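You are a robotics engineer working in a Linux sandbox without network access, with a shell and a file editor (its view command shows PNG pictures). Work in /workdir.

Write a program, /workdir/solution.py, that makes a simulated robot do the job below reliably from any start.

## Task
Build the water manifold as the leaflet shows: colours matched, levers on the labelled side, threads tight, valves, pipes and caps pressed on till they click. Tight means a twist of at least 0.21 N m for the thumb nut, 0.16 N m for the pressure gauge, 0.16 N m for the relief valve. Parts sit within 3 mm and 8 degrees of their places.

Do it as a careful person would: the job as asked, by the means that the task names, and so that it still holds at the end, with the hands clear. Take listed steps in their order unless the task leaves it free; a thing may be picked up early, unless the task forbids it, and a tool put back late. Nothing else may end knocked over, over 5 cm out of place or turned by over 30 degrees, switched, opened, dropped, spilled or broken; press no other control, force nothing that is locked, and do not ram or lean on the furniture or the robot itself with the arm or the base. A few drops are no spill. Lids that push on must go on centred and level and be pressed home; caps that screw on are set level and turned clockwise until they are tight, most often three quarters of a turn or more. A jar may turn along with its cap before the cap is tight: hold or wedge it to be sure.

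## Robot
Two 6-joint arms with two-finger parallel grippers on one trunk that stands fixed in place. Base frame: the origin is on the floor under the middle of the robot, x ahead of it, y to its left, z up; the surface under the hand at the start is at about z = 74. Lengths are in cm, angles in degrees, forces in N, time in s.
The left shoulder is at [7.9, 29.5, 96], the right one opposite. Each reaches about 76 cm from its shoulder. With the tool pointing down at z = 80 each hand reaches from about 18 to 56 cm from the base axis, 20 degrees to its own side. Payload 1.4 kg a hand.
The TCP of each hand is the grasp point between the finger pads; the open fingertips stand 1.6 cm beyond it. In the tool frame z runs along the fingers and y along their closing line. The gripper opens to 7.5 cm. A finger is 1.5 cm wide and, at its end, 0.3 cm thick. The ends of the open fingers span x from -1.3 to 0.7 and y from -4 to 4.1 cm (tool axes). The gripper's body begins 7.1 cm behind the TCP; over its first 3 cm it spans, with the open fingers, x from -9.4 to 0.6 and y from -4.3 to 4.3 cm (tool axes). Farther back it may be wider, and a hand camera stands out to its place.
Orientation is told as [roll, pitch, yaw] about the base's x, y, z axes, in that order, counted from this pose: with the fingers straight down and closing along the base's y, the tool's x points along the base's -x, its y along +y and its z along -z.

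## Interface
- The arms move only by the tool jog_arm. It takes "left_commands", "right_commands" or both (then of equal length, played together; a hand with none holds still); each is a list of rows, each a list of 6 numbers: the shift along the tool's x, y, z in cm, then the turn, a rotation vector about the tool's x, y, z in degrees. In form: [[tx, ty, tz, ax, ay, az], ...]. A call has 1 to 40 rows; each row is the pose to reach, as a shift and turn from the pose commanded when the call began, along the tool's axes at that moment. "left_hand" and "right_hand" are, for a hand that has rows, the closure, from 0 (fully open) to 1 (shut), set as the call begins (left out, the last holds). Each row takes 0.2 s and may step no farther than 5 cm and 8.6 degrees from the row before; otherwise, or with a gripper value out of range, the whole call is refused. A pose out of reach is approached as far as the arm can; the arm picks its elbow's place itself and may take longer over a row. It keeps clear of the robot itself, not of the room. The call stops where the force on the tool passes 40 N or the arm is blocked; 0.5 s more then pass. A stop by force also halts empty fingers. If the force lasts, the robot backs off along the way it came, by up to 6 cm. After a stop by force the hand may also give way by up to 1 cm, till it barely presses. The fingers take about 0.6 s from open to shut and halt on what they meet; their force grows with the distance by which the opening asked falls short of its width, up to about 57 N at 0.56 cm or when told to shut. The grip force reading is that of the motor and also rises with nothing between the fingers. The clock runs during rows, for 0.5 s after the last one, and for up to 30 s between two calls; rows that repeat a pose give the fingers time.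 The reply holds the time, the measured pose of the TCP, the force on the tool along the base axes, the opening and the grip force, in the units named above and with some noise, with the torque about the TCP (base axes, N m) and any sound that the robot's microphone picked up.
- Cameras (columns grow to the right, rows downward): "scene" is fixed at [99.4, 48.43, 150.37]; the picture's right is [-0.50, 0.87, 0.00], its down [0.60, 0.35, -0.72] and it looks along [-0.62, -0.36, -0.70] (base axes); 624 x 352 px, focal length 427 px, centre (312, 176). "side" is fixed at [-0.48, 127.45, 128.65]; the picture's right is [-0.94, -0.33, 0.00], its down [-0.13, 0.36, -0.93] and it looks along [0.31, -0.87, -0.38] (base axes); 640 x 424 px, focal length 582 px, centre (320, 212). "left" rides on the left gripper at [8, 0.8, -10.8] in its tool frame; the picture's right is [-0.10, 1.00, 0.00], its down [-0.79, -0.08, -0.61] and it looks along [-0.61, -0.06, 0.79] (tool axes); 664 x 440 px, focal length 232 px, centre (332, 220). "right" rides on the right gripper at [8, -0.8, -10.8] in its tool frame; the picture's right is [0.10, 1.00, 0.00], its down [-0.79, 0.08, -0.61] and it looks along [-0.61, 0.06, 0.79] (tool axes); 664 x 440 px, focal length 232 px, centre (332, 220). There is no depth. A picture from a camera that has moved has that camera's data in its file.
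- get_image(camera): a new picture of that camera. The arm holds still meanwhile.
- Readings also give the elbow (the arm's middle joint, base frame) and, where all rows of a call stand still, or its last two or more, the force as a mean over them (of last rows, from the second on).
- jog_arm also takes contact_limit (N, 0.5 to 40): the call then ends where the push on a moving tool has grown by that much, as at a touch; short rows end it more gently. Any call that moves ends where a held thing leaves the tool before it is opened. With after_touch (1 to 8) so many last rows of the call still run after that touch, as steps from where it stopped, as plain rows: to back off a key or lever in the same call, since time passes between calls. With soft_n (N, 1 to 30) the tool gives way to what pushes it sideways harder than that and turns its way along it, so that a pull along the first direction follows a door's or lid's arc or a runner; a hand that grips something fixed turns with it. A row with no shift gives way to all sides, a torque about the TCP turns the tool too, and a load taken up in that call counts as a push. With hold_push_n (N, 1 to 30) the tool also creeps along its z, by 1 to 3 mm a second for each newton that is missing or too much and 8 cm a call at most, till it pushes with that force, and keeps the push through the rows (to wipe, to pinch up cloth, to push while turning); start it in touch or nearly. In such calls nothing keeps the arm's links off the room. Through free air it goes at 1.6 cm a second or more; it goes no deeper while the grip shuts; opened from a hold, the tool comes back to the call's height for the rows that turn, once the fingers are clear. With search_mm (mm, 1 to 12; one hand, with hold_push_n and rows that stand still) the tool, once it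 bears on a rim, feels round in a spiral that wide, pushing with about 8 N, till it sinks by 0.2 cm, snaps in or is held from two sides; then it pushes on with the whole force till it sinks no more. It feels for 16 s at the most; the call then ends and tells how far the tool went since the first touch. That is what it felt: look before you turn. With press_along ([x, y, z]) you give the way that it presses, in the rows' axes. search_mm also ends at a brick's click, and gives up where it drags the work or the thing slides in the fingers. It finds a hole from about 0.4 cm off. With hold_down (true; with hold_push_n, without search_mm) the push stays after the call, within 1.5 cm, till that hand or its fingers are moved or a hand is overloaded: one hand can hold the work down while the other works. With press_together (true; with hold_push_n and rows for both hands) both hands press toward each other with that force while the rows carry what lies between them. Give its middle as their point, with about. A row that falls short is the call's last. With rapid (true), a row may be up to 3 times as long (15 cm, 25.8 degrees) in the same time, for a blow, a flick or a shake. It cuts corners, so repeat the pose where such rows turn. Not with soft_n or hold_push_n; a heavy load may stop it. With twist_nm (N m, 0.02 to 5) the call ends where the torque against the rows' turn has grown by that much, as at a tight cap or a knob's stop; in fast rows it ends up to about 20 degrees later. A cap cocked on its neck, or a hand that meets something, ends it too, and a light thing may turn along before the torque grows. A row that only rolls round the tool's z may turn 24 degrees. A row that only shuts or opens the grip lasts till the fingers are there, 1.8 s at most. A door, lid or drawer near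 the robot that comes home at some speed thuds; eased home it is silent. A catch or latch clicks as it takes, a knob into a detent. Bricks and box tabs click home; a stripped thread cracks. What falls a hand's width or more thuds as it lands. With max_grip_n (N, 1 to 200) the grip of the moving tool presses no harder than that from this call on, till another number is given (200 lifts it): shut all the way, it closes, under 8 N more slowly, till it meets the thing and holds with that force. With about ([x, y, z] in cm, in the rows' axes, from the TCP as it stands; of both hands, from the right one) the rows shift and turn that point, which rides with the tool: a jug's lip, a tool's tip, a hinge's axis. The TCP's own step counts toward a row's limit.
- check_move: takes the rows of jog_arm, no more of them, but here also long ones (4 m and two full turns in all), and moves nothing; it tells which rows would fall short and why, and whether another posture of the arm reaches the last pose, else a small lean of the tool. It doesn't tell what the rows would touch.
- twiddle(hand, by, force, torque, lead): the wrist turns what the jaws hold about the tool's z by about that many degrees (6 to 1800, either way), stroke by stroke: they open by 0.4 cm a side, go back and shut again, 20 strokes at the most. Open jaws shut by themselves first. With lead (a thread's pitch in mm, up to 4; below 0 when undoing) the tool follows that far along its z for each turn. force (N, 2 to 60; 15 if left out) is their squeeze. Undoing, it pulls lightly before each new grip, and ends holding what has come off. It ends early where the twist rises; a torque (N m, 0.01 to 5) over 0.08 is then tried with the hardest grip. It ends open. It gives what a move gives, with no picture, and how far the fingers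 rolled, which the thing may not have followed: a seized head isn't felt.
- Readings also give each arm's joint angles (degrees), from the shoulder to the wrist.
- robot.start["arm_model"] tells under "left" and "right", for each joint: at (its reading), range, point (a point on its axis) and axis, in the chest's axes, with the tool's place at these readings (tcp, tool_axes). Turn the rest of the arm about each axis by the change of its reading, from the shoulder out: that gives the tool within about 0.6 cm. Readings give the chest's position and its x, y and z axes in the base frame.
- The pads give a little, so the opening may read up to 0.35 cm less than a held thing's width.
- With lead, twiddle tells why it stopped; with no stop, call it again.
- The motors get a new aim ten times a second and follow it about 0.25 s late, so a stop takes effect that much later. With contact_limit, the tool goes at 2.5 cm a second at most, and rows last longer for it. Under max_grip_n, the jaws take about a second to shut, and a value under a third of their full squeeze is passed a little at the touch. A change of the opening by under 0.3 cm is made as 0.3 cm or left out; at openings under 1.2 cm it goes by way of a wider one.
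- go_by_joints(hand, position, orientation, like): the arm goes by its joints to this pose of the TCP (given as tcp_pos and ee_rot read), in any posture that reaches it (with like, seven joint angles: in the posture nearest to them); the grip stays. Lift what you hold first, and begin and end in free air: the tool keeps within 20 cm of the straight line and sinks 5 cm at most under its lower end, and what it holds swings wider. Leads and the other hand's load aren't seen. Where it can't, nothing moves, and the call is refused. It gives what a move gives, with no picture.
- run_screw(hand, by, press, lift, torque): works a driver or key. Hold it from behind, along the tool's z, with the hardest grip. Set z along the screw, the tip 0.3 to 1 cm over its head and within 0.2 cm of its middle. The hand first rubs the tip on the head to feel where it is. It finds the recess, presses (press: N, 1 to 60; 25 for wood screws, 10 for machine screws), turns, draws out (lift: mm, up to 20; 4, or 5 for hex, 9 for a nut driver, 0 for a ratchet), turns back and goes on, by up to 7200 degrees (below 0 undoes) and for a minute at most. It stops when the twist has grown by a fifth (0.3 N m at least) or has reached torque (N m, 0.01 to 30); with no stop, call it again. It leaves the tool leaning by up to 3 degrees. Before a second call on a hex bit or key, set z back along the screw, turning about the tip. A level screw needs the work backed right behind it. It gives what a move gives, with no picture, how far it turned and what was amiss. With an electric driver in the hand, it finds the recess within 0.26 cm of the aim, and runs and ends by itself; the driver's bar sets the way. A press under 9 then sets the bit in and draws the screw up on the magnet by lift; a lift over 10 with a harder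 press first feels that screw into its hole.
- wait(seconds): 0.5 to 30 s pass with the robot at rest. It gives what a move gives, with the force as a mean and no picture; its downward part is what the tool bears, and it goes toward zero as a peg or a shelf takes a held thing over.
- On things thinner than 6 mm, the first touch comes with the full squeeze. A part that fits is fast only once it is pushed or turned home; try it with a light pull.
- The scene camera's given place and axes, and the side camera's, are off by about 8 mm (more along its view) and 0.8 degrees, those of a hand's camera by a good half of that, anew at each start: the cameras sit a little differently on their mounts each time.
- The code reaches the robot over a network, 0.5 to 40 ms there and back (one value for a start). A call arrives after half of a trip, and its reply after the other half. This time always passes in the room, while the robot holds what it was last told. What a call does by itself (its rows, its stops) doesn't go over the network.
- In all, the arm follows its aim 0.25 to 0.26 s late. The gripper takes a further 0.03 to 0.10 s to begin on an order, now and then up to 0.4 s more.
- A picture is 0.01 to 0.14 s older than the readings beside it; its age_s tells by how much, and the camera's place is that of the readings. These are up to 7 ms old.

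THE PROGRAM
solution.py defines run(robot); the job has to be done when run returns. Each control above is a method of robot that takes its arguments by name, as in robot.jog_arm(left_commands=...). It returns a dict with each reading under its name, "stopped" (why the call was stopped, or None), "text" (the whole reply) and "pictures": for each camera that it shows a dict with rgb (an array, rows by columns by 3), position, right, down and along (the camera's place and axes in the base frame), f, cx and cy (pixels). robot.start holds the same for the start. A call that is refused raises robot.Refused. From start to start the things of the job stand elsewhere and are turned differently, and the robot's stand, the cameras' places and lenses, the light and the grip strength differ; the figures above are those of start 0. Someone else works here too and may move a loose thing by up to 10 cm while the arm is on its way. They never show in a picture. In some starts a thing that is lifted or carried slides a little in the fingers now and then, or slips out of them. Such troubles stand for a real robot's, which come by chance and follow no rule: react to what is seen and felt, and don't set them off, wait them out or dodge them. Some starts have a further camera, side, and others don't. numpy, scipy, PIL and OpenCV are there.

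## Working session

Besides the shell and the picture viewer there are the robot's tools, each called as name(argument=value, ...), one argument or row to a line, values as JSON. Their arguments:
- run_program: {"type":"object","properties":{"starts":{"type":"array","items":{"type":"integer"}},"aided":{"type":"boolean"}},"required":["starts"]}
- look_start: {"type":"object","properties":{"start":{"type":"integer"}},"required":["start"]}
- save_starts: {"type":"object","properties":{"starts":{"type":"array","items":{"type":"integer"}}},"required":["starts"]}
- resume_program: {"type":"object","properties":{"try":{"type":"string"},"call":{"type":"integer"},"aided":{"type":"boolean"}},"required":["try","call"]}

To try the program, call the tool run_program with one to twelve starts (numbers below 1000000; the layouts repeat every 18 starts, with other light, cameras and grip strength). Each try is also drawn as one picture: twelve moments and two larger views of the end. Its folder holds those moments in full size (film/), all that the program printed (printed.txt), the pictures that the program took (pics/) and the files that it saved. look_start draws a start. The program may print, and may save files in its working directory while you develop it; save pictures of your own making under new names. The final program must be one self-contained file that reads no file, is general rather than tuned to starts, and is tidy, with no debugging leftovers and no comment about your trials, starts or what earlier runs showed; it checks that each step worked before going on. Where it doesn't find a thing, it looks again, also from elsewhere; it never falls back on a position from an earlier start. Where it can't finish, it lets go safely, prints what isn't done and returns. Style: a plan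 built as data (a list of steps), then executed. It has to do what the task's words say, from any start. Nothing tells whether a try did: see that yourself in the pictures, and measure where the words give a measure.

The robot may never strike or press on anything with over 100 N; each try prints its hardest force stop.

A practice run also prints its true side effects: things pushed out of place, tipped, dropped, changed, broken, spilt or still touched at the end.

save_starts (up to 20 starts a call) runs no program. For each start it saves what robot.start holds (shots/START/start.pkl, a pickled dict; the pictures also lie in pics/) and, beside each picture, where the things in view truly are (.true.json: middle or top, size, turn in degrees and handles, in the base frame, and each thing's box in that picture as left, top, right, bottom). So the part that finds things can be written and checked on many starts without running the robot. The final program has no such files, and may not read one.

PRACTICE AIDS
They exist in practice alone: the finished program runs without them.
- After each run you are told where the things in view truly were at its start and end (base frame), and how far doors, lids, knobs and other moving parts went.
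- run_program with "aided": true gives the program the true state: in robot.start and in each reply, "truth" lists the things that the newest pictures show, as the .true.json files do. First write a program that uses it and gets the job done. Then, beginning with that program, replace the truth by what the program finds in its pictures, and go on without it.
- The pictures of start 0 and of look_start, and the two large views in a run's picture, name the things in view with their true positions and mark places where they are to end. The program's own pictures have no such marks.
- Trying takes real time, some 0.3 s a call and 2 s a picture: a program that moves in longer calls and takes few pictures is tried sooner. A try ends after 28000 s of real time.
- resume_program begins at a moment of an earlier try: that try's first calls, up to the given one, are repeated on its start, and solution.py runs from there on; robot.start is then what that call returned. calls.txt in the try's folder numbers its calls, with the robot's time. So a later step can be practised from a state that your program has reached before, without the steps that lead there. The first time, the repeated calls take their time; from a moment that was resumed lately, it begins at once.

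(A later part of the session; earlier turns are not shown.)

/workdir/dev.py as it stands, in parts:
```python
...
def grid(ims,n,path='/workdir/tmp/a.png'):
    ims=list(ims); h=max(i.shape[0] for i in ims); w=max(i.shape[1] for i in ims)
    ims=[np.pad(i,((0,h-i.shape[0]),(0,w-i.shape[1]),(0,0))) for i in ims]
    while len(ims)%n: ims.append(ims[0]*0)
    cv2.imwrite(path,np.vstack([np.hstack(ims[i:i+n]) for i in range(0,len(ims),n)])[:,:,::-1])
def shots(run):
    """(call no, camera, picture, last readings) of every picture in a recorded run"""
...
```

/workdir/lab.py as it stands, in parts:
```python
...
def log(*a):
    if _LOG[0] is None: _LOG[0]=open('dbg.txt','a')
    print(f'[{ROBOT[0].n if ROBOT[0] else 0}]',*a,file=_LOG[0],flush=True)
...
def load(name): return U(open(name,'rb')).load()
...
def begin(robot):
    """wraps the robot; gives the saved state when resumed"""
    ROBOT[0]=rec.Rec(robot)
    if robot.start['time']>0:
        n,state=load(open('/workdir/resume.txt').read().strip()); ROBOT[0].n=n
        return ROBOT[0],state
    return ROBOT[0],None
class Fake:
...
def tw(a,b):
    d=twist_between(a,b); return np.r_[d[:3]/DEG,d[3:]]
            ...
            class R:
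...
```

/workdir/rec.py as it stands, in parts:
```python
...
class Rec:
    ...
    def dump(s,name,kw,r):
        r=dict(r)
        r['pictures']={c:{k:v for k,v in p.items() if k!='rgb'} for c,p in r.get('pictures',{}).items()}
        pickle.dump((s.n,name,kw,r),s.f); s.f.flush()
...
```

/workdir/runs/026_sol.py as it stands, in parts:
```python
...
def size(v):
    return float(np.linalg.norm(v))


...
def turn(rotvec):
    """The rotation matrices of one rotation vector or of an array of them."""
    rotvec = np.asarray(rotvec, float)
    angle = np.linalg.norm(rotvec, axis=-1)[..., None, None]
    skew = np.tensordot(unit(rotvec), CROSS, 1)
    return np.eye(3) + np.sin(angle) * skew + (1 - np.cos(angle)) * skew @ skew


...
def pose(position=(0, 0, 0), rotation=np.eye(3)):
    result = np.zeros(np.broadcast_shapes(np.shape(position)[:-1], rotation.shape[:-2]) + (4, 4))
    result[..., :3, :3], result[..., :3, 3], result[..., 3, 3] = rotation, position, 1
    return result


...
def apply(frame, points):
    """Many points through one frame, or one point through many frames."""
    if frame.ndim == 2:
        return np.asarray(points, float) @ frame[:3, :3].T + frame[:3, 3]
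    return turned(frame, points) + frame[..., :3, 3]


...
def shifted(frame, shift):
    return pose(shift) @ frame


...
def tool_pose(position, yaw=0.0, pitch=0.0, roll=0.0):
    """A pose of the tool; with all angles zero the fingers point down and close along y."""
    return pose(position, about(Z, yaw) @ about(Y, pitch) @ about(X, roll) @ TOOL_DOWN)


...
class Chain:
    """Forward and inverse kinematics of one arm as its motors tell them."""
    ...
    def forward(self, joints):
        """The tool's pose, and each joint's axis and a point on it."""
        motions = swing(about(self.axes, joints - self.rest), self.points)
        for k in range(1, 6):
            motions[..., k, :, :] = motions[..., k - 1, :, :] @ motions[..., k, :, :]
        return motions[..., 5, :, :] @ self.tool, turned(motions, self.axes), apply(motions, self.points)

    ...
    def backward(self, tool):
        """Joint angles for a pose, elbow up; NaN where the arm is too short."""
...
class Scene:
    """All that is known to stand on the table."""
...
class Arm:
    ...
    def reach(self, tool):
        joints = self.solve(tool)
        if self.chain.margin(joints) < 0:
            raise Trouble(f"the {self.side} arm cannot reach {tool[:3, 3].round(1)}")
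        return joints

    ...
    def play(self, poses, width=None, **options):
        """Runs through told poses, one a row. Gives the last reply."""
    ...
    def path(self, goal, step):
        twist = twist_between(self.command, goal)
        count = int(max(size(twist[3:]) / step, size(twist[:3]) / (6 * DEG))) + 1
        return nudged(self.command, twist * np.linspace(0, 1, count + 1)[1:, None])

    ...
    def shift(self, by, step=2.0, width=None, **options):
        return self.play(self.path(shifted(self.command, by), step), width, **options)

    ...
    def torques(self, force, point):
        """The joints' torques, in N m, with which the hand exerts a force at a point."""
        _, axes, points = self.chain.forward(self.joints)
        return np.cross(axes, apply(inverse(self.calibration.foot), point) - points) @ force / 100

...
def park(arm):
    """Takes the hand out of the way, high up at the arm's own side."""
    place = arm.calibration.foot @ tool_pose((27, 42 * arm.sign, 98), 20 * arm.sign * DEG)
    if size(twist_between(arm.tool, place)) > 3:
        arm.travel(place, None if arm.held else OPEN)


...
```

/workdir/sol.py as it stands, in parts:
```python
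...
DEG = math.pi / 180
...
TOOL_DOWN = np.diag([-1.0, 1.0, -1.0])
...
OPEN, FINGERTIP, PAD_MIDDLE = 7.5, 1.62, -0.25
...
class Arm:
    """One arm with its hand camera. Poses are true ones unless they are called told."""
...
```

```bash
cd /workdir && cat > tmp/b1.py <<'E'
from lab import *
import lab,re
run='runs/026_start36'
L=rec.load(run); lab.ROBOT[0]=None; job=load(run+'/ck_120.pkl')[1]; arms={a.side:a for a in job.arms}
def told(r,s): return pose(r[s+'_tcp_pos'],Rotation.from_euler('xyz',r[s+'_ee_rot'],degrees=True).as_matrix()@TOOL_DOWN)
cmd={s:None for s in arms}; hist=[]
for n,name,kw,r in L:
    if 'left_tcp_pos' not in r: continue
    for s in arms:
        if cmd[s] is None and n>=1: cmd[s]=told(r,s)
        if name=='jog_arm' and s+'_commands' in kw:
            rows=np.array(kw[s+'_commands']); c=cmd[s]@pose(rows[-1,:3],turn(rows[-1,3:]*DEG)); t=told(r,s); ch=arms[s].chain
            hist.append((n,s,c,t,r,len(rows)))
            cmd[s]=t if r['stopped'] else c
pickle.dump([(n,s,c,t,{k:v for k,v in r.items() if k!='truth'},m) for n,s,c,t,r,m in hist],open('tmp/hist.pkl','wb'))
for k,(n,s,c,t,r,m) in enumerate(hist):
    if r['stopped'] and 'blocked' in r['stopped'] or 'snap' in r['text']:
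        ch=arms[s].chain; _,_,c0,t0,r0,_=hist[k-1]
        print(n,s[0],'BLOCK' if r['stopped'] else 'snap ',m,'prev lead',round(size((c0-t0)[:3,3]),2),round(size(tw(t0,c0)[:3]),1),'now',round(size((c-t0)[:3,3]),2),round(size(tw(t0,c)[:3]),1),'dq',(ch.backward(c)-ch.backward(t0))/DEG,'F',r0[s+'_ft_force'],'dt',round(r['time']-r0['time'],2))
E
./py tmp/b1.py
```

```text
927 r BLOCK 2 prev lead 10.82 19.1 now 12.85 22.8 dq [-0.21  5.35  3.45 13.74  2.44  0.33] F [0.8, 1.3, 11.5] dt 1.4
1009 r BLOCK 1 prev lead 8.17 18.7 now 8.17 18.9 dq [ -0.29  -3.14  -1.88 -10.13   0.46  -5.34] F [-9.0, -3.5, -4.9] dt 1.2
1073 l snap  1 prev lead 10.98 20.5 now 12.03 22.3 dq [-0.17  9.33  4.39  8.41 -0.81 -0.7 ] F [-2.6, 0.3, 21.8] dt 0.8
1219 r snap  1 prev lead 9.1 16.0 now 9.96 17.5 dq [ 0.08  7.6   4.5   5.45 -0.32  0.56] F [1.0, 1.0, 18.3] dt 0.7
1258 l snap  1 prev lead 7.91 13.2 now 8.63 14.1 dq [-0.15  8.02  4.17  1.9  -1.01 -0.33] F [0.6, -0.3, 22.6] dt 0.7
1323 l snap  1 prev lead 8.43 15.0 now 9.33 16.5 dq [-0.16  7.85  3.98  4.45  0.4  -1.01] F [1.2, -2.3, 19.4] dt 0.7
1400 r BLOCK 1 prev lead 13.14 24.2 now 14.48 26.7 dq [-0.73  6.77  5.49  5.33 19.95  0.3 ] F [-0.6, 0.8, 16.2] dt 1.3
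1458 r snap  1 prev lead 6.94 12.2 now 7.85 13.7 dq [-0.25  4.63  5.7   3.26 -1.37 -0.49] F [-0.1, 1.2, 15.3] dt 0.8
1513 r snap  1 prev lead 8.57 16.2 now 9.46 17.9 dq [-0.34  6.86  4.7   6.3  -1.34 -0.92] F [-0.9, -0.2, 21.1] dt 0.9
1575 r BLOCK 1 prev lead 10.37 18.8 now 12.01 22.2 dq [-0.31  4.83  4.33 12.53 -4.46 -0.45] F [1.6, 2.5, 14.3] dt 1.2
1610 l snap  1 prev lead 7.98 15.4 now 8.81 17.0 dq [ 0.16  7.01  3.96  5.97 -0.27 -0.89] F [-0.8, 1.0, 17.4] dt 0.8
1641 l snap  1 prev lead 7.12 13.5 now 7.85 14.9 dq [ 0.29  6.62  4.16  4.09 -0.12 -0.5 ] F [0.1, 0.6, 18.6] dt 0.7
1701 r BLOCK 1 prev lead 11.74 21.2 now 13.17 23.9 dq [-0.1   7.29  4.64 11.96  0.98  0.48] F [1.4, 1.6, 18.0] dt 1.3
1760 r snap  1 prev lead 11.02 20.8 now 12.23 23.3 dq [-0.13  7.57  4.46 11.26  1.01  0.05] F [-0.7, -0.5, 17.2] dt 0.7
1817 r snap  1 prev lead 10.28 19.8 now 11.33 21.8 dq [-0.27  8.14  4.15  9.48 -0.54  0.03] F [0.9, 0.3, 20.6] dt 0.7
1872 r snap  1 prev lead 2.95 4.9 now 3.82 6.3 dq [ 0.07  3.48  1.55  1.22 -0.17  0.22] F [-0.1, 1.1, 8.0] dt 0.7
```

```bash
cd /workdir && cat > tmp/b2.py <<'E'
from lab import *
import lab
lab.ROBOT[0]=None; job=load('runs/026_start36/ck_120.pkl')[1]; arms={a.side:a for a in job.arms}
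hist=pickle.load(open('tmp/hist.pkl','rb')); R=[]
for k,(n,s,c,t,r,m) in enumerate(hist):
    ch=arms[s].chain; _,s0,c0,t0,r0,_=hist[k-1]
    if s0!=s or m>3: continue
    tt=t0 if r['stopped'] else t
    lead=size((c-tt)[:3,3])
    if lead>9.5 or r['stopped'] and 'blocked' in r['stopped']:
        dq=(ch.backward(c)-ch.backward(tt))/DEG
        print(n,s[0],'B' if r['stopped'] else ' ',m,round(lead,1),(c-tt)[:3,3].round(1),round(size(tw(tt,c)[:3]),1),'dq',dq.round(1),round(size(dq),1),'step',round(size((c-c0)[:3,3]),1),'moved',round(size((t-t0)[:3,3]),2),'dt',round(r['time']-r0['time'],1), 'Fz',r[s+'_ft_force'][2])
print([h[4]['text'] for h in hist if h[0]==1701][0][:700])
E
./py tmp/b2.py | sed 's/  */ /g'
```

```text
926 r 2 10.8 [-4.6 -5.1 -8.4] 19.1 dq [-0.1 4.5 2.8 11.5 2.2 0.2] 12.9 step 2.2 moved 0.18 dt 1.0 Fz 11.5
927 r B 2 12.8 [-5.7 -6.2 -9.7] 22.8 dq [-0.2 5.3 3.5 13.7 2.4 0.3] 15.3 step 2.1 moved 0.59 dt 1.4 Fz 2.3
1009 r B 1 8.2 [4.1 1.9 6.8] 18.9 dq [ -0.3 -3.1 -1.9 -10.1 0.5 -5.3] 12.0 step 0.2 moved 1.07 dt 1.2 Fz -0.7
1071 l 1 10.3 [-5.9 4.4 -7.2] 18.8 dq [-0.2 7.8 3.9 7. -0.8 -0.5] 11.2 step 1.0 moved 0.09 dt 0.7 Fz 21.1
1072 l 1 11.0 [-6.4 4.8 -7.5] 20.5 dq [-0.2 8.4 3.9 8. -0.8 -0.6] 12.3 step 0.9 moved 0.26 dt 0.8 Fz 21.8
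1073 l 1 11.8 [-7. 5.3 -7.9] 22.0 dq [-0.2 8.9 4.6 8.3 -0.9 -0.9] 13.1 step 1.1 moved 0.27 dt 0.8 Fz 23.5
1074 l 1 12.5 [-7.5 5.7 -8.2] 23.2 dq [-0.2 9.2 5.4 8.4 -0.9 -1.1] 13.6 step 1.1 moved 0.43 dt 0.7 Fz 24.3
1219 r 1 9.6 [-5.6 -3.7 -6.8] 17.0 dq [ 0.1 7.1 4.3 5.6 -0.3 0.3] 10.1 step 0.9 moved 0.45 dt 0.7 Fz 18.7
1220 r 1 10.5 [-6. -4. -7.6] 18.0 dq [ 0. 7.8 5.3 5. -0.3 0.2] 10.6 step 1.1 moved 0.2 dt 0.7 Fz 23.2
1324 l 1 9.9 [-5.5 3.8 -7.3] 17.1 dq [-0.2 8.3 4.4 4.3 0.5 -0.8] 10.3 step 1.0 moved 0.14 dt 0.7 Fz 24.1
1397 r 1 10.5 [-2.1 -3.6 -9.6] 19.8 dq [-0.1 4.2 4.6 3.8 15.1 0.4] 16.7 step 1.4 moved 0.14 dt 0.8 Fz 14.1
1398 r 1 11.8 [ -2.3 -4.4 -10.7] 22.2 dq [-0.3 5.1 4.8 4.3 16.8 0.3] 18.7 step 1.4 moved 0.07 dt 0.7 Fz 14.1
1399 r 1 13.1 [ -2.6 -5.1 -11.8] 24.2 dq [-0.5 6. 5.2 4.7 18.1 0.3] 20.3 step 1.4 moved 0.05 dt 0.7 Fz 16.2
1400 r B 1 14.5 [ -3. -5.8 -12.9] 26.7 dq [-0.7 6.8 5.5 5.3 19.9 0.3] 22.4 step 1.4 moved 1.02 dt 1.3 Fz 1.3
1514 r 1 10.1 [-5.4 -3.7 -7.6] 18.5 dq [-0.3 7. 5.8 5.7 -1.1 -0.9] 10.8 step 0.9 moved 0.07 dt 0.7 Fz 25.2
1574 r 1 10.4 [-5.1 -4.8 -7.6] 18.8 dq [-0.3 4. 4.1 10.3 -4. -0.2] 12.4 step 1.7 moved 0.06 dt 0.8 Fz 14.3
1575 r B 1 12.0 [-6. -5.8 -8.6] 22.2 dq [-0.3 4.8 4.3 12.5 -4.5 -0.5] 14.8 step 1.7 moved 0.67 dt 1.2 Fz 1.1
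1699 r 1 10.4 [-4.2 -4.8 -8.2] 18.6 dq [-0.1 5.7 3.5 9.3 0.9 0.4] 11.5 step 1.4 moved 0.09 dt 0.7 Fz 14.6
1700 r 1 11.7 [-4.9 -5.5 -9.1] 21.2 dq [-0.1 6.5 4.1 10.6 0.9 0.4] 13.1 step 1.4 moved 0.09 dt 0.7 Fz 18.0
1701 r B 1 13.2 [ -5.7 -6.3 -10.1] 23.9 dq [-0.1 7.3 4.6 12. 1. 0.5] 14.8 step 1.5 moved 0.63 dt 1.3 Fz 3.0
1758 r 1 9.9 [-4.6 -4.5 -7.6] 18.6 dq [-0.1 6.1 3.6 8.9 0.7 0.1] 11.4 step 1.3 moved 0.1 dt 0.7 Fz 14.6
1759 r 1 11.0 [-5.2 -5.1 -8.3] 20.8 dq [-0.1 6.8 4. 10.1 0.8 0.1] 12.8 step 1.2 moved 0.09 dt 0.7 Fz 17.2
1760 r 1 12.0 [-5.8 -5.8 -8.7] 23.0 dq [-0.2 7.4 4.1 11.5 0.8 -0. ] 14.3 step 1.2 moved 0.32 dt 0.7 Fz 19.4
1761 r 1 13.2 [-6.5 -6.4 -9.6] 25.5 dq [-0.3 8.5 4.4 12.6 0.9 0. ] 15.8 step 1.3 moved 0.08 dt 0.8 Fz 23.6
1816 r 1 10.3 [-5.3 -4.3 -7.7] 19.8 dq [-0.2 7.3 3.7 8.9 -0.6 0.1] 12.1 step 1.0 moved 0.2 dt 0.8 Fz 20.6
1817 r 1 11.2 [-5.8 -4.8 -8.3] 21.6 dq [-0.3 7.8 4.4 9.3 -0.7 0.1] 13.0 step 1.0 moved 0.17 dt 0.7 Fz 23.1
1818 r 1 12.2 [-6.4 -5.3 -8.9] 23.3 dq [-0.3 8.3 5.2 9.8 -0.6 0.1] 13.9 step 1.1 moved 0.13 dt 0.7 Fz 24.4
time: 2300.9
left_tcp_pos: [26.9, 42.57, 98.28]
left_ee_rot: [2.6, -0.8, 23.7]
left_ft_force: [-0.1, 0.5, 0.6]
left_moment: [-0.02, 0.02, 0.03]
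left_width: 7.45
left_gripper_force: 0.1
left_joint angles: [-28.5, 2.4, 0.0, 101.4, 75.1, 92.5, -4.7]
left_elbow: [8.71, 31.5, 122.4]
right_tcp_pos: [45.0, 10.75, 91.63]
right_ee_rot: [1.0, -37.6, 46.6]
right_ft_force: [-1.4, 0.3, 3.0]
right_moment: [-0.09, 0.09, -0.01]
right_width: 2.57
right_gripper_force: 57.0
right_joint angles: [45.9, 43.2, 0.0, 64.9, 34.3, 88.6, -0.6]
right_elbow: [20.0, -15.62, 115.21]
right joints allow a turn about the tool's z of: [120.0, -120.0]
chest position: [0.01, -0.01, 96.01]
chest axes: [[1.0, 0.0, 0.0001], [0.0, 1
```

```bash
cd /workdir && cat > tmp/b3.py <<'E'
from lab import *
import lab,dev,cv2
lab.ROBOT[0]=None; job=load('runs/026_start36/ck_120.pkl')[1]; arms={a.side:a for a in job.arms}
hist=pickle.load(open('tmp/hist.pkl','rb'))
for n,s,c,t,r,m in hist:
    if 982<=n<=1009 and (n<990 or n%3==0): print(n,m,t[:3,3],r[s+'_ee_rot'],'lead',tw(t,c).round(1),r[s+'_ft_force'],r[s+'_joint angles'])
ims=[]
for m,c,p,l in dev.shots('runs/026_start36'):
    if m in (984,1001,914,932):
        im=dev.rgb(p); cv2.putText(im,f'{m} {c}',(5,20),0,.6,(0,255,255),2); ims.append(im)
dev.grid(ims,2)
E
./py tmp/b3.py | sed 's/  */ /g'; s(){ awk -F'[][]' -v a=$1 -v b=$2 '$2>=a && $2<=b' runs/026_start36/dbg.txt | grep -v "track\|rivals\|held" | cut -c1-150 | sed 's/  */ /g;s/None//;s/stopped in.*the torque/the torque/'; echo; }; s 660 705 | grep -v step | tail -9; s 730 845 | grep -v "step" | awk 'NR<8 || NR%3==0 || /tighten/' | tail -32
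```

```text
982 26 [44.08 5.93 89.15] [2.6, -54.8, 76.1] lead [ 1.7 -1.6 0.3 0.5 0.5 0.8] [-4.5, -3.3, -0.4] [34.7, 32.0, 0.0, 97.3, 5.4, 55.1, -27.7]
985 4 [44.13 6.17 85.94] [2.3, -55.3, 79.0] lead [ 1.6 -1.7 0.8 0.5 0.4 0.7] [1.9, 1.4, -0.6] [34.4, 36.3, 0.0, 98.4, 1.0, 52.7, -30.2]
986 1 [44.25 6.17 85.97] [3.1, -55.4, 78.7] lead [ 2.2 -2.8 0.7 0.8 0.7 1.2] [2.2, 1.3, -0.4] [34.1, 36.7, 0.0, 97.7, 1.6, 52.0, -30.4]
987 1 [44.19 6.28 85.99] [3.1, -55.5, 78.7] lead [ 2.9 -3.8 0.8 1.2 0.9 1.7] [-5.9, -3.2, -1.1] [34.3, 36.7, 0.0, 97.6, 1.5, 52.0, -30.2]
988 1 [44.35 6.25 86.06] [3.5, -55.6, 78.1] lead [ 3.4 -4.9 1.3 1.3 1.2 2.1] [-3.6, -2.1, -0.4] [34.1, 36.8, 0.0, 97.4, 1.5, 51.9, -29.9]
989 1 [44.35 6.31 86.12] [3.7, -55.6, 78.0] lead [ 4. -6.1 1.5 1.6 1.3 2.5] [-3.8, -2.3, -2.4] [34.2, 36.8, 0.0, 97.1, 1.8, 51.9, -29.8]
990 1 [44.46 6.3 86.14] [3.6, -55.6, 78.0] lead [ 4.6 -7.1 1.9 1.7 1.5 2.9] [0.4, 0.7, -2.0] [34.0, 36.9, 0.0, 97.0, 1.9, 51.9, -29.9]
993 1 [44.41 6.43 86.21] [2.9, -56.0, 78.7] lead [ 6. -9.8 2.7 2.2 1.8 3.9] [-4.2, -2.4, -1.0] [34.2, 36.8, 0.0, 97.3, 1.1, 51.9, -29.8]
996 1 [44.47 6.47 86.31] [2.2, -56.4, 79.4] lead [ 6.8 -11.7 3.4 2.5 2.1 4.6] [-3.8, -3.9, -1.8] [34.2, 36.5, 0.0, 97.8, 0.3, 51.8, -29.9]
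999 1 [44.5 6.47 86.37] [1.7, -56.6, 80.1] lead [ 7.4 -13.2 3.4 2.9 2.4 5.1] [-2.2, -2.7, 0.1] [34.2, 36.5, 0.0, 97.8, 0.2, 51.7, -30.2]
1002 1 [44.44 6.33 86.44] [2.0, -56.7, 80.4] lead [ 7.5 -13.5 3.1 3.2 2.3 5.6] [-7.3, -3.6, -5.1] [33.9, 36.5, 0.0, 97.7, 0.8, 51.0, -30.8]
1005 1 [44.62 6.17 86.83] [3.8, -56.7, 79.4] lead [ 7.3 -16.1 1.8 4.1 2.1 6.4] [-7.6, -2.7, -4.5] [33.3, 36.7, 0.0, 96.1, 3.1, 49.8, -31.2]
1008 1 [45.01 6.18 86.92] [1.8, -56.8, 80.3] lead [ 7.1 -17.2 1.9 4.2 2. 6.7] [-9.0, -3.5, -4.9] [33.4, 36.6, 0.0, 96.3, 2.1, 50.8, -31.1]
[695] stroke 1080 [ 0.15 -0.57 1.3 0.01 -0.19 -0.02] [ 0.04 -0.62 0.29] 4.5 F[-7. 0. 0.]  
[698] !! left the torque grew by the amount asked; the commanded pose is now the measured one [-0.4 0.3 -1.6]
[698] stroke 1090 [ 0.16 -0.25 -0. -0.05 -0.07 0.01] [ 0.19 0.16 -0.24] 4.46 F[-0. 0. -2.] the torque grew by t
[699] tighten 4.3 [ 0.16 -0.26 1.37 -0.07 -0.09 0.01] [ 0.07 0.16 -0.02] 0.37
[700] tighten 5.8 [ 0.07 -0.37 2.58 -0.07 -0.14 -0.02] [0.19 0.4 0.31] 0.37
[701] tighten 7.3 [ 0.05 -0.5 2.84 -0.07 -0.12 -0. ] [0.14 0.31 0.33] 0.37
[702] tighten 8.8 [ 0.03 -0.52 3.34 -0.05 -0.09 -0.01] [0.12 0.17 0.36] 0.37
[703] tighten 10.3 [-0. -0.65 3.53 -0.07 -0.12 -0.01] [0.43 0.32 0.59] 0.37

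[732] mount 231 354 [0.44 0.66 0.84 0.42 0.17 0.03]
[737] mount 218 361 [0.38 0.42 0.75 0.42 0.16 0.07]
[793] sink [ 0.73 -1.28 0.64 -0.12 -0.32 0.81] push 0.75 F[-4. -3. 5.] 
[793] screw span 90 opening 4.26 height 0.81
[794] stroke 90 [ 0.19 0.81 0.69 0.16 -0.38 -0.26] [-0.16 0.22 0.05] 2.66 F[ 1. -6. -0.]  
[799] stroke 180 [ 0.61 1.09 0.79 0.13 -0.36 -0.42] [-0.18 0.25 0.09] 2.66 F[ 2. -5. 0.]  
[802] stroke 270 [ 0.31 0.66 0.87 0.14 -0.36 -0.25] [-0.18 0.18 0.05] 2.66 F[ 1. -5. -0.]  
[810] stroke 450 [ 0.38 0.74 0.57 0.23 -0.44 -0.2 ] [-0.12 0.17 0.07] 2.66 F[ 1. -6. 0.]  
[818] stroke 720 [ 0.68 0.69 0.86 0.17 -0.4 -0.35] [-0.14 0.18 0.09] 2.66 F[ 1. -6. 0.]  
[831] stroke 990 [ 0.42 0.82 0.35 0.19 -0.39 -0.36] [-0.1 0.26 0.1 ] 2.65 F[ 2. -5. -0.]  
[837] tighten 81.3 [ 0.8 0.92 0.32 0.16 -0.23 -0.36] [0.24 0.1 0.34] 0.36
[838] tighten 82.8 [ 0.91 0.96 0.21 0.16 -0.26 -0.36] [-0.08 -0.03 0.24] 0.36
[839] tighten 84.3 [ 0.96 1.02 -0.11 0.15 -0.28 -0.37] [-0.15 -0.11 0.33] 0.36
[840] tighten 85.8 [ 0.82 0.99 -0.2 0.17 -0.29 -0.37] [ 0.01 -0.03 0.29] 0.36
[841] tighten 87.3 [ 0.57 1.07 -0.08 0.13 -0.31 -0.39] [ 0.28 -0.02 0.92] 0.36
```

View /workdir/tmp/a.png

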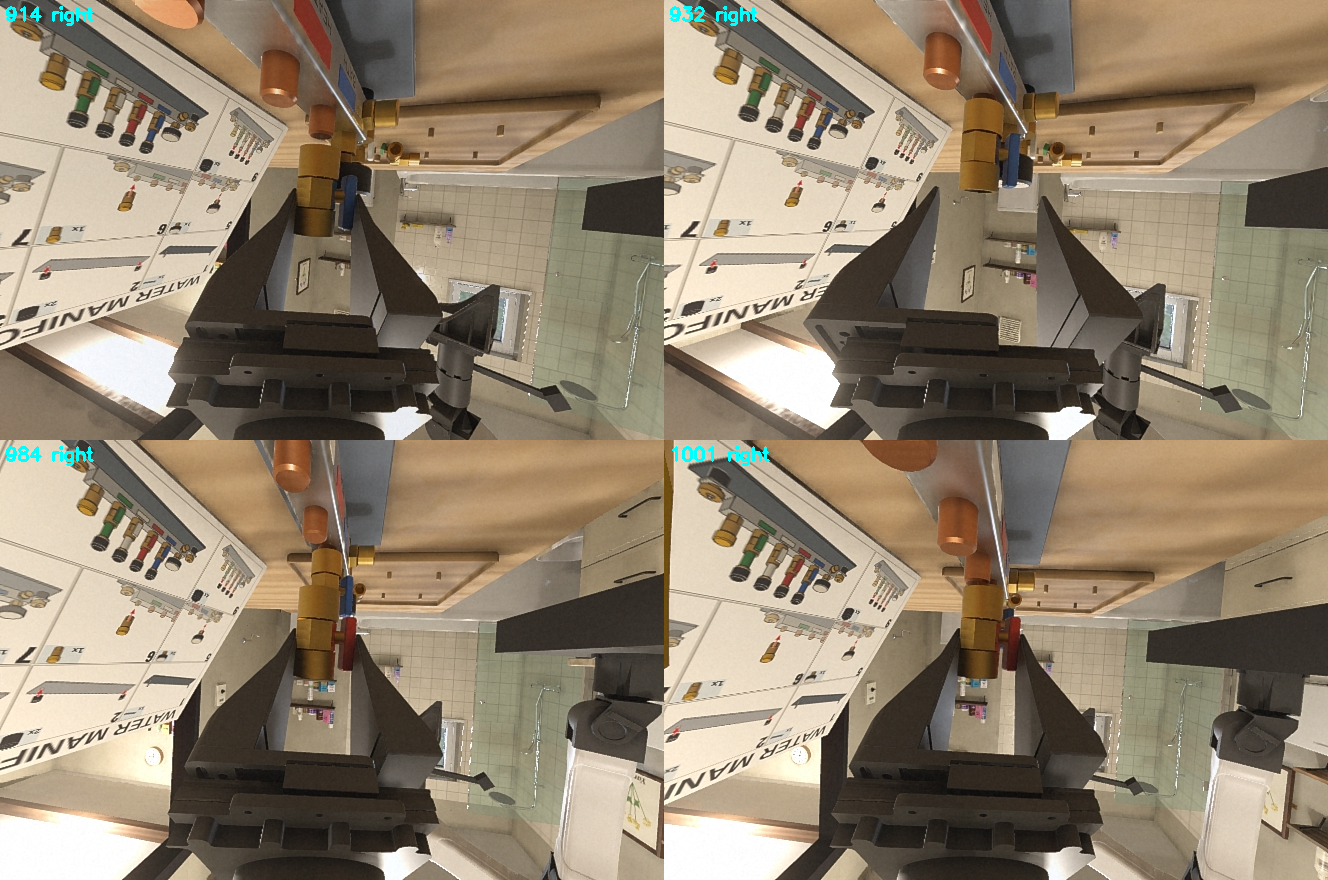

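```bash
cd /workdir && cat > tmp/exp_block.py <<'E'
from lab import *
import lab,os
def run(robot):
    robot,_=begin(robot); st=int(os.getcwd().split('start')[-1]); t0=time.time()
    T=[t for t in robot.start['truth'] if 'plate' in t['name']][0]; p=np.array([*T['centre'][:2],74.8])
    sc=Scene(); sc.surveyed=True; arm=Arm(robot,'left',sc); other=Arm(robot,'right',sc); park(other)
    lean=[-15,-25,-35,-45][st%4]; yaw=math.atan2(p[1]+6-30,p[0]-6)
    tip=p+[0,6,0]; R=tool_pose((0,0,0),yaw,lean*DEG); tool=shifted(R,tip-R[:3,2]*FINGERTIP)
    for rows,per in [(1,2.0),(4,0.5),(1,1.0),(8,0.5),(2,1.0)]:
        arm.play(arm.path(arm.chain.forward(arm.reach(shifted(tool,3*Z)))[0],2.0),0.0)
        sag=arm.chain.backward(arm.command)-arm.joints
        for k in range(16):
            z=arm.told[2,3]; arm.shift(-0.4*Z)
            if k>2 and z-arm.told[2,3]<0.08 and arm.lead>0.3: break
        q0=arm.joints.copy(); tau=arm.torques(-Z,apply(arm.tool,Z*FINGERTIP)); f=0; t00=arm.told
        while f<40:
            fs=f+per*np.arange(1,rows+1); f=fs[-1]; last=(arm.told,FORCE['left'],arm.joints)
            r=arm.play(list(arm.chain.forward(q0+sag+fs[:,None]*tau*(1/Chain.STIFFNESS+0.6*arm.calibration.give))[0]))
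            if r['stopped']: break
        log('lean',lean,'rows',rows,per,'f',f,'last F',last[1].round(0),'dq',((f-rows*per)*tau/Chain.STIFFNESS/DEG).round(1),'moved',tw(t00,last[0]).round(1),(r['stopped'] or '')[:60])
        for ff in np.linspace(f,0,4)[1:] if not r['stopped'] else []: arm.play(arm.path(arm.chain.forward(q0+sag+ff*tau/Chain.STIFFNESS)[0],3.0))
    arm.shift(4*Z); log('real',time.time()-t0,'sim',r['time'])
E
cat > solution.py <<'E'
import sys; sys.path[:0]=['/workdir','/workdir/tmp']
import exp_block
def run(robot): exp_block.run(robot)
E
```

```text
(no output)
```

run_program(
  starts=[4,13,14,15],
  aided=true,
)

```text
start 4: the program ran to its end; ended at 172 s after 178 calls; force stops 0; side effects: none; picture: runs/027_start4/film.png
truly, at the start (base frame, cm): mounting plate middle [35.5, -1.0, 76.7], turned -90.0 degrees; manifold bar middle [18.4, -1.0, 76.1], turned -91.0 degrees; spacer sleeve middle [20.2, 26.5, 75.5], turned -2.0 degrees; spacer sleeve middle [23.8, 33.7, 75.5], turned 100.0 degrees; thumb nut middle [29.0, 46.8, 74.8], turned -33.0 degrees; thumb nut middle [31.5, 34.2, 75.2], turned 156.0 degrees; blue lever valve middle [49.8, 32.4, 75.0], turned 39.0 degrees; blue pipe middle [38.5, -30.7, 77.8], turned -90.0 degrees; test cap middle [31.0, -25.1, 75.5], turned -90.0 degrees; red lever valve middle [46.5, 42.4, 75.0], turned -7.0 degrees; red pipe middle [28.3, -52.0, 74.9], turned 96.0 degrees; test cap middle [31.0, -30.7, 75.5], turned -90.0 degrees; white lever valve middle [46.5, 23.8, 75.0], turned -160.0 degrees; white pipe middle [38.5, -25.1, 77.8], turned -90.0 degrees; test cap middle [18.0, -40.0, 75.5], turned 147.0 degrees; green lever valve middle [40.3, 31.4, 75.4], turned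 -138.0 degrees
truly, at the end (base frame, cm): mounting plate middle [35.5, -1.0, 76.7], turned -90.0 degrees; manifold bar middle [18.4, -1.0, 76.1], turned -91.0 degrees; spacer sleeve middle [20.2, 26.5, 75.5], turned -2.0 degrees; spacer sleeve middle [23.8, 33.7, 75.5], turned 100.0 degrees; thumb nut middle [29.0, 46.8, 74.8], turned -33.0 degrees; thumb nut middle [31.5, 34.2, 75.2], turned 156.0 degrees; blue lever valve middle [49.8, 32.4, 75.0], turned 39.0 degrees; blue pipe middle [38.5, -30.7, 77.8], turned -90.0 degrees; test cap middle [31.0, -25.1, 75.5], turned -90.0 degrees; red lever valve middle [46.5, 42.4, 75.0], turned -7.0 degrees; red pipe middle [28.3, -52.0, 74.9], turned 96.0 degrees; test cap middle [31.0, -30.7, 75.5], turned -90.0 degrees; white lever valve middle [46.5, 23.8, 75.0], turned -160.0 degrees; white pipe middle [38.5, -25.1, 77.8], turned -90.0 degrees; test cap middle [18.0, -40.0, 75.5], turned 147.0 degrees; green lever valve middle [40.3, 31.4, 75.4], turned -138.0 degrees

start 13: the program ran to its end; ended at 146 s after 150 calls; force stops 0; side effects: none; picture: runs/027_start13/film.png
truly, at the start (base frame, cm): mounting plate middle [45.5, -1.0, 76.7], turned -90.0 degrees; manifold bar middle [28.4, -1.8, 76.1], turned -83.0 degrees; spacer sleeve middle [41.1, 37.4, 75.5], turned -134.0 degrees; spacer sleeve middle [33.5, 33.3, 75.5], turned -91.0 degrees; thumb nut middle [38.9, 47.7, 74.8], turned -107.0 degrees; thumb nut middle [39.0, 25.5, 75.2], turned -90.0 degrees; blue lever valve middle [56.3, 41.6, 75.0], turned -3.0 degrees; blue pipe middle [48.5, -30.7, 77.8], turned -90.0 degrees; test cap middle [41.0, -25.1, 75.5], turned -90.0 degrees; red lever valve middle [45.7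, 35.0, 75.5], turned -1.0 degrees; red pipe middle [50.9, -47.4, 74.9], turned -87.0 degrees; test cap middle [31.9, -25.8, 75.5], turned 7.0 degrees; white lever valve middle [47.5, 23.1, 76.9], turned -90.0 degrees; white pipe middle [48.5, -25.1, 77.8], turned -90.0 degrees; test cap middle [41.0, -36.3, 75.5], turned -90.0 degrees; green lever valve middle [56.7, 31.1, 75.0], turned -3.0 degrees
truly, at the end (base frame, cm): mounting plate middle [45.5, -1.0, 76.7], turned -90.0 degrees; manifold bar middle [28.4, -1.8, 76.1], turned -83.0 degrees; spacer sleeve middle [41.1, 37.4, 75.5], turned -134.0 degrees; spacer sleeve middle [33.5, 33.3, 75.5], turned -91.0 degrees; thumb nut middle [38.9, 47.7, 74.8], turned -107.0 degrees; thumb nut middle [39.0, 25.5, 75.2], turned -90.0 degrees; blue lever valve middle [56.3, 41.6, 75.0], turned -3.0 degrees; blue pipe middle [48.5, -30.7, 77.8], turned -90.0 degrees; test cap middle [41.0, -25.1, 75.5], turned -90.0 degrees; red lever valve middle [45.7, 35.0, 75.5], turned -1.0 degrees; red pipe middle [50.9, -47.4, 74.9], turned -87.0 degrees; test cap middle [31.9, -25.8, 75.5], turned 7.0 degrees; white lever valve middle [47.5, 23.1, 76.9], turned -90.0 degrees; white pipe middle [48.5, -25.1, 77.8], turned -90.0 degrees; test cap middle [41.0, -36.3, 75.5], turned -90.0 degrees; green lever valve middle [56.7, 31.1, 75.0], turned -3.0 degrees

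start 14: the program ran to its end; ended at 109 s after 116 calls; force stops 0; side effects: none; picture: runs/027_start14/film.png
truly, at the start (base frame, cm): mounting plate middle [45.5, 4.0, 76.7], turned -90.0 degrees; manifold bar middle [32.0, 4.0, 76.1], turned -90.0 degrees; spacer sleeve middle [28.9, 35.6, 75.5], turned -137.0 degrees; spacer sleeve middle [29.3, 47.1, 75.5], turned 168.0 degrees; thumb nut middle [35.9, 40.1, 75.2], turned 54.0 degrees; thumb nut middle [37.2, 52.5, 74.8], turned 111.0 degrees; blue lever valve middle [49.2, 47.2, 76.9], turned -173.0 degrees; blue pipe middle [48.5, -25.7, 77.8], turned -90.0 degrees; test cap middle [41.0, -20.1, 75.5], turned -90.0 degrees; red lever valve middle [43.8, 46.1, 75.6], turned 29.0 degrees; red pipe middle [53.5, -44.6, 74.9], turned -47.0 degrees; test cap middle [28.3, -20.0, 75.5], turned -156.0 degrees; white lever valve middle [47.5, 28.1, 76.9], turned -90.0 degrees; white pipe middle [48.5, -20.1, 77.8], turned -90.0 degrees; test cap middle [34.7, -18.0, 75.5], turned -154.0 degrees; green lever valve middle [51.0, 36.9, 75.4], turned -83.0 degrees
truly, at the end (base frame, cm): mounting plate middle [45.5, 4.0, 76.7], turned -90.0 degrees; manifold bar middle [32.0, 4.0, 76.1], turned -90.0 degrees; spacer sleeve middle [28.9, 35.6, 75.5], turned -137.0 degrees; spacer sleeve middle [29.3, 47.1, 75.5], turned 168.0 degrees; thumb nut middle [35.9, 40.1, 75.2], turned 54.0 degrees; thumb nut middle [37.2, 52.5, 74.8], turned 111.0 degrees; blue lever valve middle [49.2, 47.2, 76.9], turned -173.0 degrees; blue pipe middle [48.5, -25.7, 77.8], turned -90.0 degrees; test cap middle [41.0, -20.1, 75.5], turned -90.0 degrees; red lever valve middle [43.8, 46.1, 75.6],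 turned 29.0 degrees; red pipe middle [53.5, -44.6, 74.9], turned -47.0 degrees; test cap middle [28.3, -20.0, 75.5], turned -156.0 degrees; white lever valve middle [47.5, 28.1, 76.9], turned -90.0 degrees; white pipe middle [48.5, -20.1, 77.8], turned -90.0 degrees; test cap middle [34.7, -18.0, 75.5], turned -154.0 degrees; green lever valve middle [51.0, 36.9, 75.4], turned -83.0 degrees

start 15: the program ran to its end; ended at 84 s after 88 calls; force stops 0; side effects: none; picture: runs/027_start15/film.png
truly, at the start (base frame, cm): mounting plate middle [45.5, -1.0, 76.7], turned -90.0 degrees; manifold bar middle [28.4, -1.8, 76.1], turned -82.0 degrees; spacer sleeve middle [28.3, 32.3, 75.5], turned -47.0 degrees; spacer sleeve middle [29.6, 25.1, 75.5], turned 94.0 degrees; thumb nut middle [29.2, 41.5, 75.2], turned 101.0 degrees; thumb nut middle [35.2, 45.5, 74.8], turned 128.0 degrees; blue lever valve middle [44.5, 34.8, 75.4], turned 129.0 degrees; blue pipe middle [55.8, -38.4, 74.9], turned -6.0 degrees; test cap middle [41.0, -25.1, 75.5], turned -90.0 degrees; red lever valve middle [56.8, 39.7, 75.0], turned -18.0 degrees; red pipe middle [36.5, -50.5, 74.9], turned 91.0 degrees; test cap middle [35.1, -30.0, 75.5], turned -7.0 degrees; white lever valve middle [58.8, 32.5, 75.0], turned -94.0 degrees; white pipe middle [48.5, -25.1, 77.8], turned -90.0 degrees; test cap middle [40.4, -40.8, 75.5], turned 92.0 degrees; green lever valve middle [44.4, 42.8, 76.9], turned 160.0 degrees
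truly, at the end (base frame, cm): mounting plate middle [45.5, -1.0, 76.7], turned -90.0 degrees; manifold bar middle [28.4, -1.8, 76.1], turned -82.0 degrees; spacer sleeve middle [28.3, 32.3, 75.5], turned -47.0 degrees; spacer sleeve middle [29.6, 25.1, 75.5], turned 94.0 degrees; thumb nut middle [29.2, 41.5, 75.2], turned 101.0 degrees; thumb nut middle [35.2, 45.5, 74.8], turned 128.0 degrees; blue lever valve middle [44.5, 34.8, 75.4], turned 129.0 degrees; blue pipe middle [55.8, -38.4, 74.9], turned -6.0 degrees; test cap middle [41.0, -25.1, 75.5], turned -90.0 degrees; red lever valve middle [56.8, 39.7, 75.0], turned -18.0 degrees; red pipe middle [36.5, -50.5, 74.9], turned 91.0 degrees; test cap middle [35.1, -30.0, 75.5], turned -7.0 degrees; white lever valve middle [58.8, 32.5, 75.0], turned -94.0 degrees; white pipe middle [48.5, -25.1, 77.8], turned -90.0 degrees; test cap middle [40.4, -40.8, 75.5], turned 92.0 degrees; green lever valve middle [44.4, 42.8, 76.9], turned 160.0 degrees
```

```bash
cd /workdir; cat runs/027*/dbg.txt | grep -v '!!' | sed 's/  */ /g'
```

```text
[31] lean -25 rows 1 2.0 f 36.0 last F [ 3. -2. 29.] dq [ 0. 10.9 6.6 12.8 0. 0. ] moved [ 1.3 2.1 0. -0.9 0.5 -1.6] stopped in row 1 (left hand): the arm was blocked (hand on s
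[58] lean -25 rows 4 0.5 f 38.0 last F [ 5. -4. 31.] dq [ 0. 11.3 6.7 11.4 0.5 -0.2] moved [ 1.6 1.8 -0.1 -1. 0.5 -1.4] stopped in row 4 (left hand): the arm was blocked (hand on s
[104] lean -25 rows 1 1.0 f 38.0 last F [ 1. -1. 31.] dq [ 0. 11.6 6.9 11.6 0.4 -0.1] moved [ 0.7 1.9 -0.1 -0.9 0.5 -1.4] stopped in row 1 (left hand): the arm was blocked (hand on s
[122] lean -25 rows 8 0.5 f 40.0 last F [ 4. -4. 31.] dq [ 0. 11.3 6.7 11.5 0.3 -0.1] moved [ 1.5 1.4 0. -0.9 0.5 -1.4] stopped in row 5 (left hand): the arm was blocked (hand on s
[149] lean -25 rows 2 1.0 f 38.0 last F [ 1. -2. 31.] dq [ 0. 11.3 6.7 11.1 0.4 -0.2] moved [ 0.9 1.8 0. -0.9 0.5 -1.4] stopped in row 2 (left hand): the arm was blocked (hand on s
[150] real 177.35914015769958 sim 145.1
[27] lean -35 rows 1 2.0 f 24.0 last F [-1. 0. 23.] dq [ 0. 6.7 4.3 13.8 0. 0. ] moved [ 1.1 0.5 0.1 -0.6 0.5 -0.6] stopped in row 1 (left hand): the arm was blocked (hand on s
[48] lean -35 rows 4 0.5 f 24.0 last F [ 1. -1. 22.] dq [ 0. 6.5 4.2 12.7 0.1 -0. ] moved [ 0.6 1.3 -0.2 -0.6 0.5 -0.5] stopped in row 4 (left hand): the arm was blocked (hand on s
[81] lean -35 rows 1 1.0 f 24.0 last F [ 1. -1. 21.] dq [ 0. 6.8 4.4 13.2 0.1 0. ] moved [ 1.4 1.1 0.3 -0.6 0.6 -0.5] stopped in row 1 (left hand): the arm was blocked (hand on s
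[95] lean -35 rows 8 0.5 f 20.0 last F [ 3. -2. 11.] dq [ 0. 4.7 3. 9.1 0.1 -0. ] moved [ 0.3 0.3 -0. -0.3 0.2 -0.2] stopped in row 8 (left hand): the arm was blocked (hand on s
[115] lean -35 rows 2 1.0 f 22.0 last F [ 1. -0. 16.] dq [ 0. 5.9 3.8 11.4 0.1 -0. ] moved [ 0.9 0.8 -0.2 -0.6 0.3 -0.4] stopped in row 2 (left hand): the arm was blocked (hand on s
[116] real 127.5153956413269 sim 107.9
[21] lean -45 rows 1 2.0 f 16.0 last F [ 0. -1. 14.] dq [ 0. 4.5 2.9 12. -0. 0. ] moved [ 0.2 0.9 -0.4 -0.3 0. -0.4] stopped in row 1 (left hand): the arm was blocked (hand on s
[36] lean -45 rows 4 0.5 f 14.0 last F [ 2. -2. 8.] dq [ 0. 3.8 2.5 9.9 0.1 -0. ] moved [ 0.3 0.6 -0.2 -0.4 0.1 -0.2] stopped in row 4 (left hand): the arm was blocked (hand on s
[59] lean -45 rows 1 1.0 f 15.0 last F [-1. -1. 12.] dq [ 0. 4.4 2.9 11.5 0.1 -0. ] moved [ 0.3 1. 0.1 -0.4 0.3 -0.4] stopped in row 1 (left hand): the arm was blocked (hand on s
[71] lean -45 rows 8 0.5 f 16.0 last F [ 1. -1. 9.] dq [0. 3.8 2.5 9.8 0. 0. ] moved [ 0.1 0.5 -0. -0.2 0.3 -0.2] stopped in row 8 (left hand): the arm was blocked (hand on s
[87] lean -45 rows 2 1.0 f 16.0 last F [ 2. -2. 11.] dq [ 0. 4.4 2.9 11.5 0. 0. ] moved [ 0.5 0.7 0.1 -0.3 0.2 -0.3] stopped in row 2 (left hand): the arm was blocked (hand on s
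[88] real 98.5983636379242 sim 82.8
[34] lean -15 rows 1 2.0 f 40.0 last F [ 1. -1. 34.] dq [ 0. 9.9 5.8 4.4 0.2 -0.1] moved [ 1.7 1. -0.2 -0.6 0.6 -1. ] 
[68] lean -15 rows 4 0.5 f 40.0 last F [ 2. -3. 34.] dq [ 0. 9.9 5.7 4.5 0.3 -0.1] moved [ 1.5 1.6 0. -0.7 0.7 -0.9] 
[120] lean -15 rows 1 1.0 f 40.0 last F [ 2. -2. 34.] dq [ 0. 10.2 5.9 4.5 0.4 -0.1] moved [ 2.2 1.5 -0.1 -0.9 0.7 -1. ] 
[142] lean -15 rows 8 0.5 f 40.0 last F [-1. -2. 30.] dq [ 0. 9.4 5.5 4.2 0.3 -0.1] moved [ 1.9 2.4 -0.1 -0.9 0.7 -1. ] 
[174] lean -15 rows 2 1.0 f 40.0 last F [ 2. -2. 33.] dq [ 0. 9.9 5.8 4.7 0.6 -0.2] moved [ 1.6 1.1 0. -0.6 0.6 -1. ] 
[178] real 204.38272976875305 sim 168.3
```

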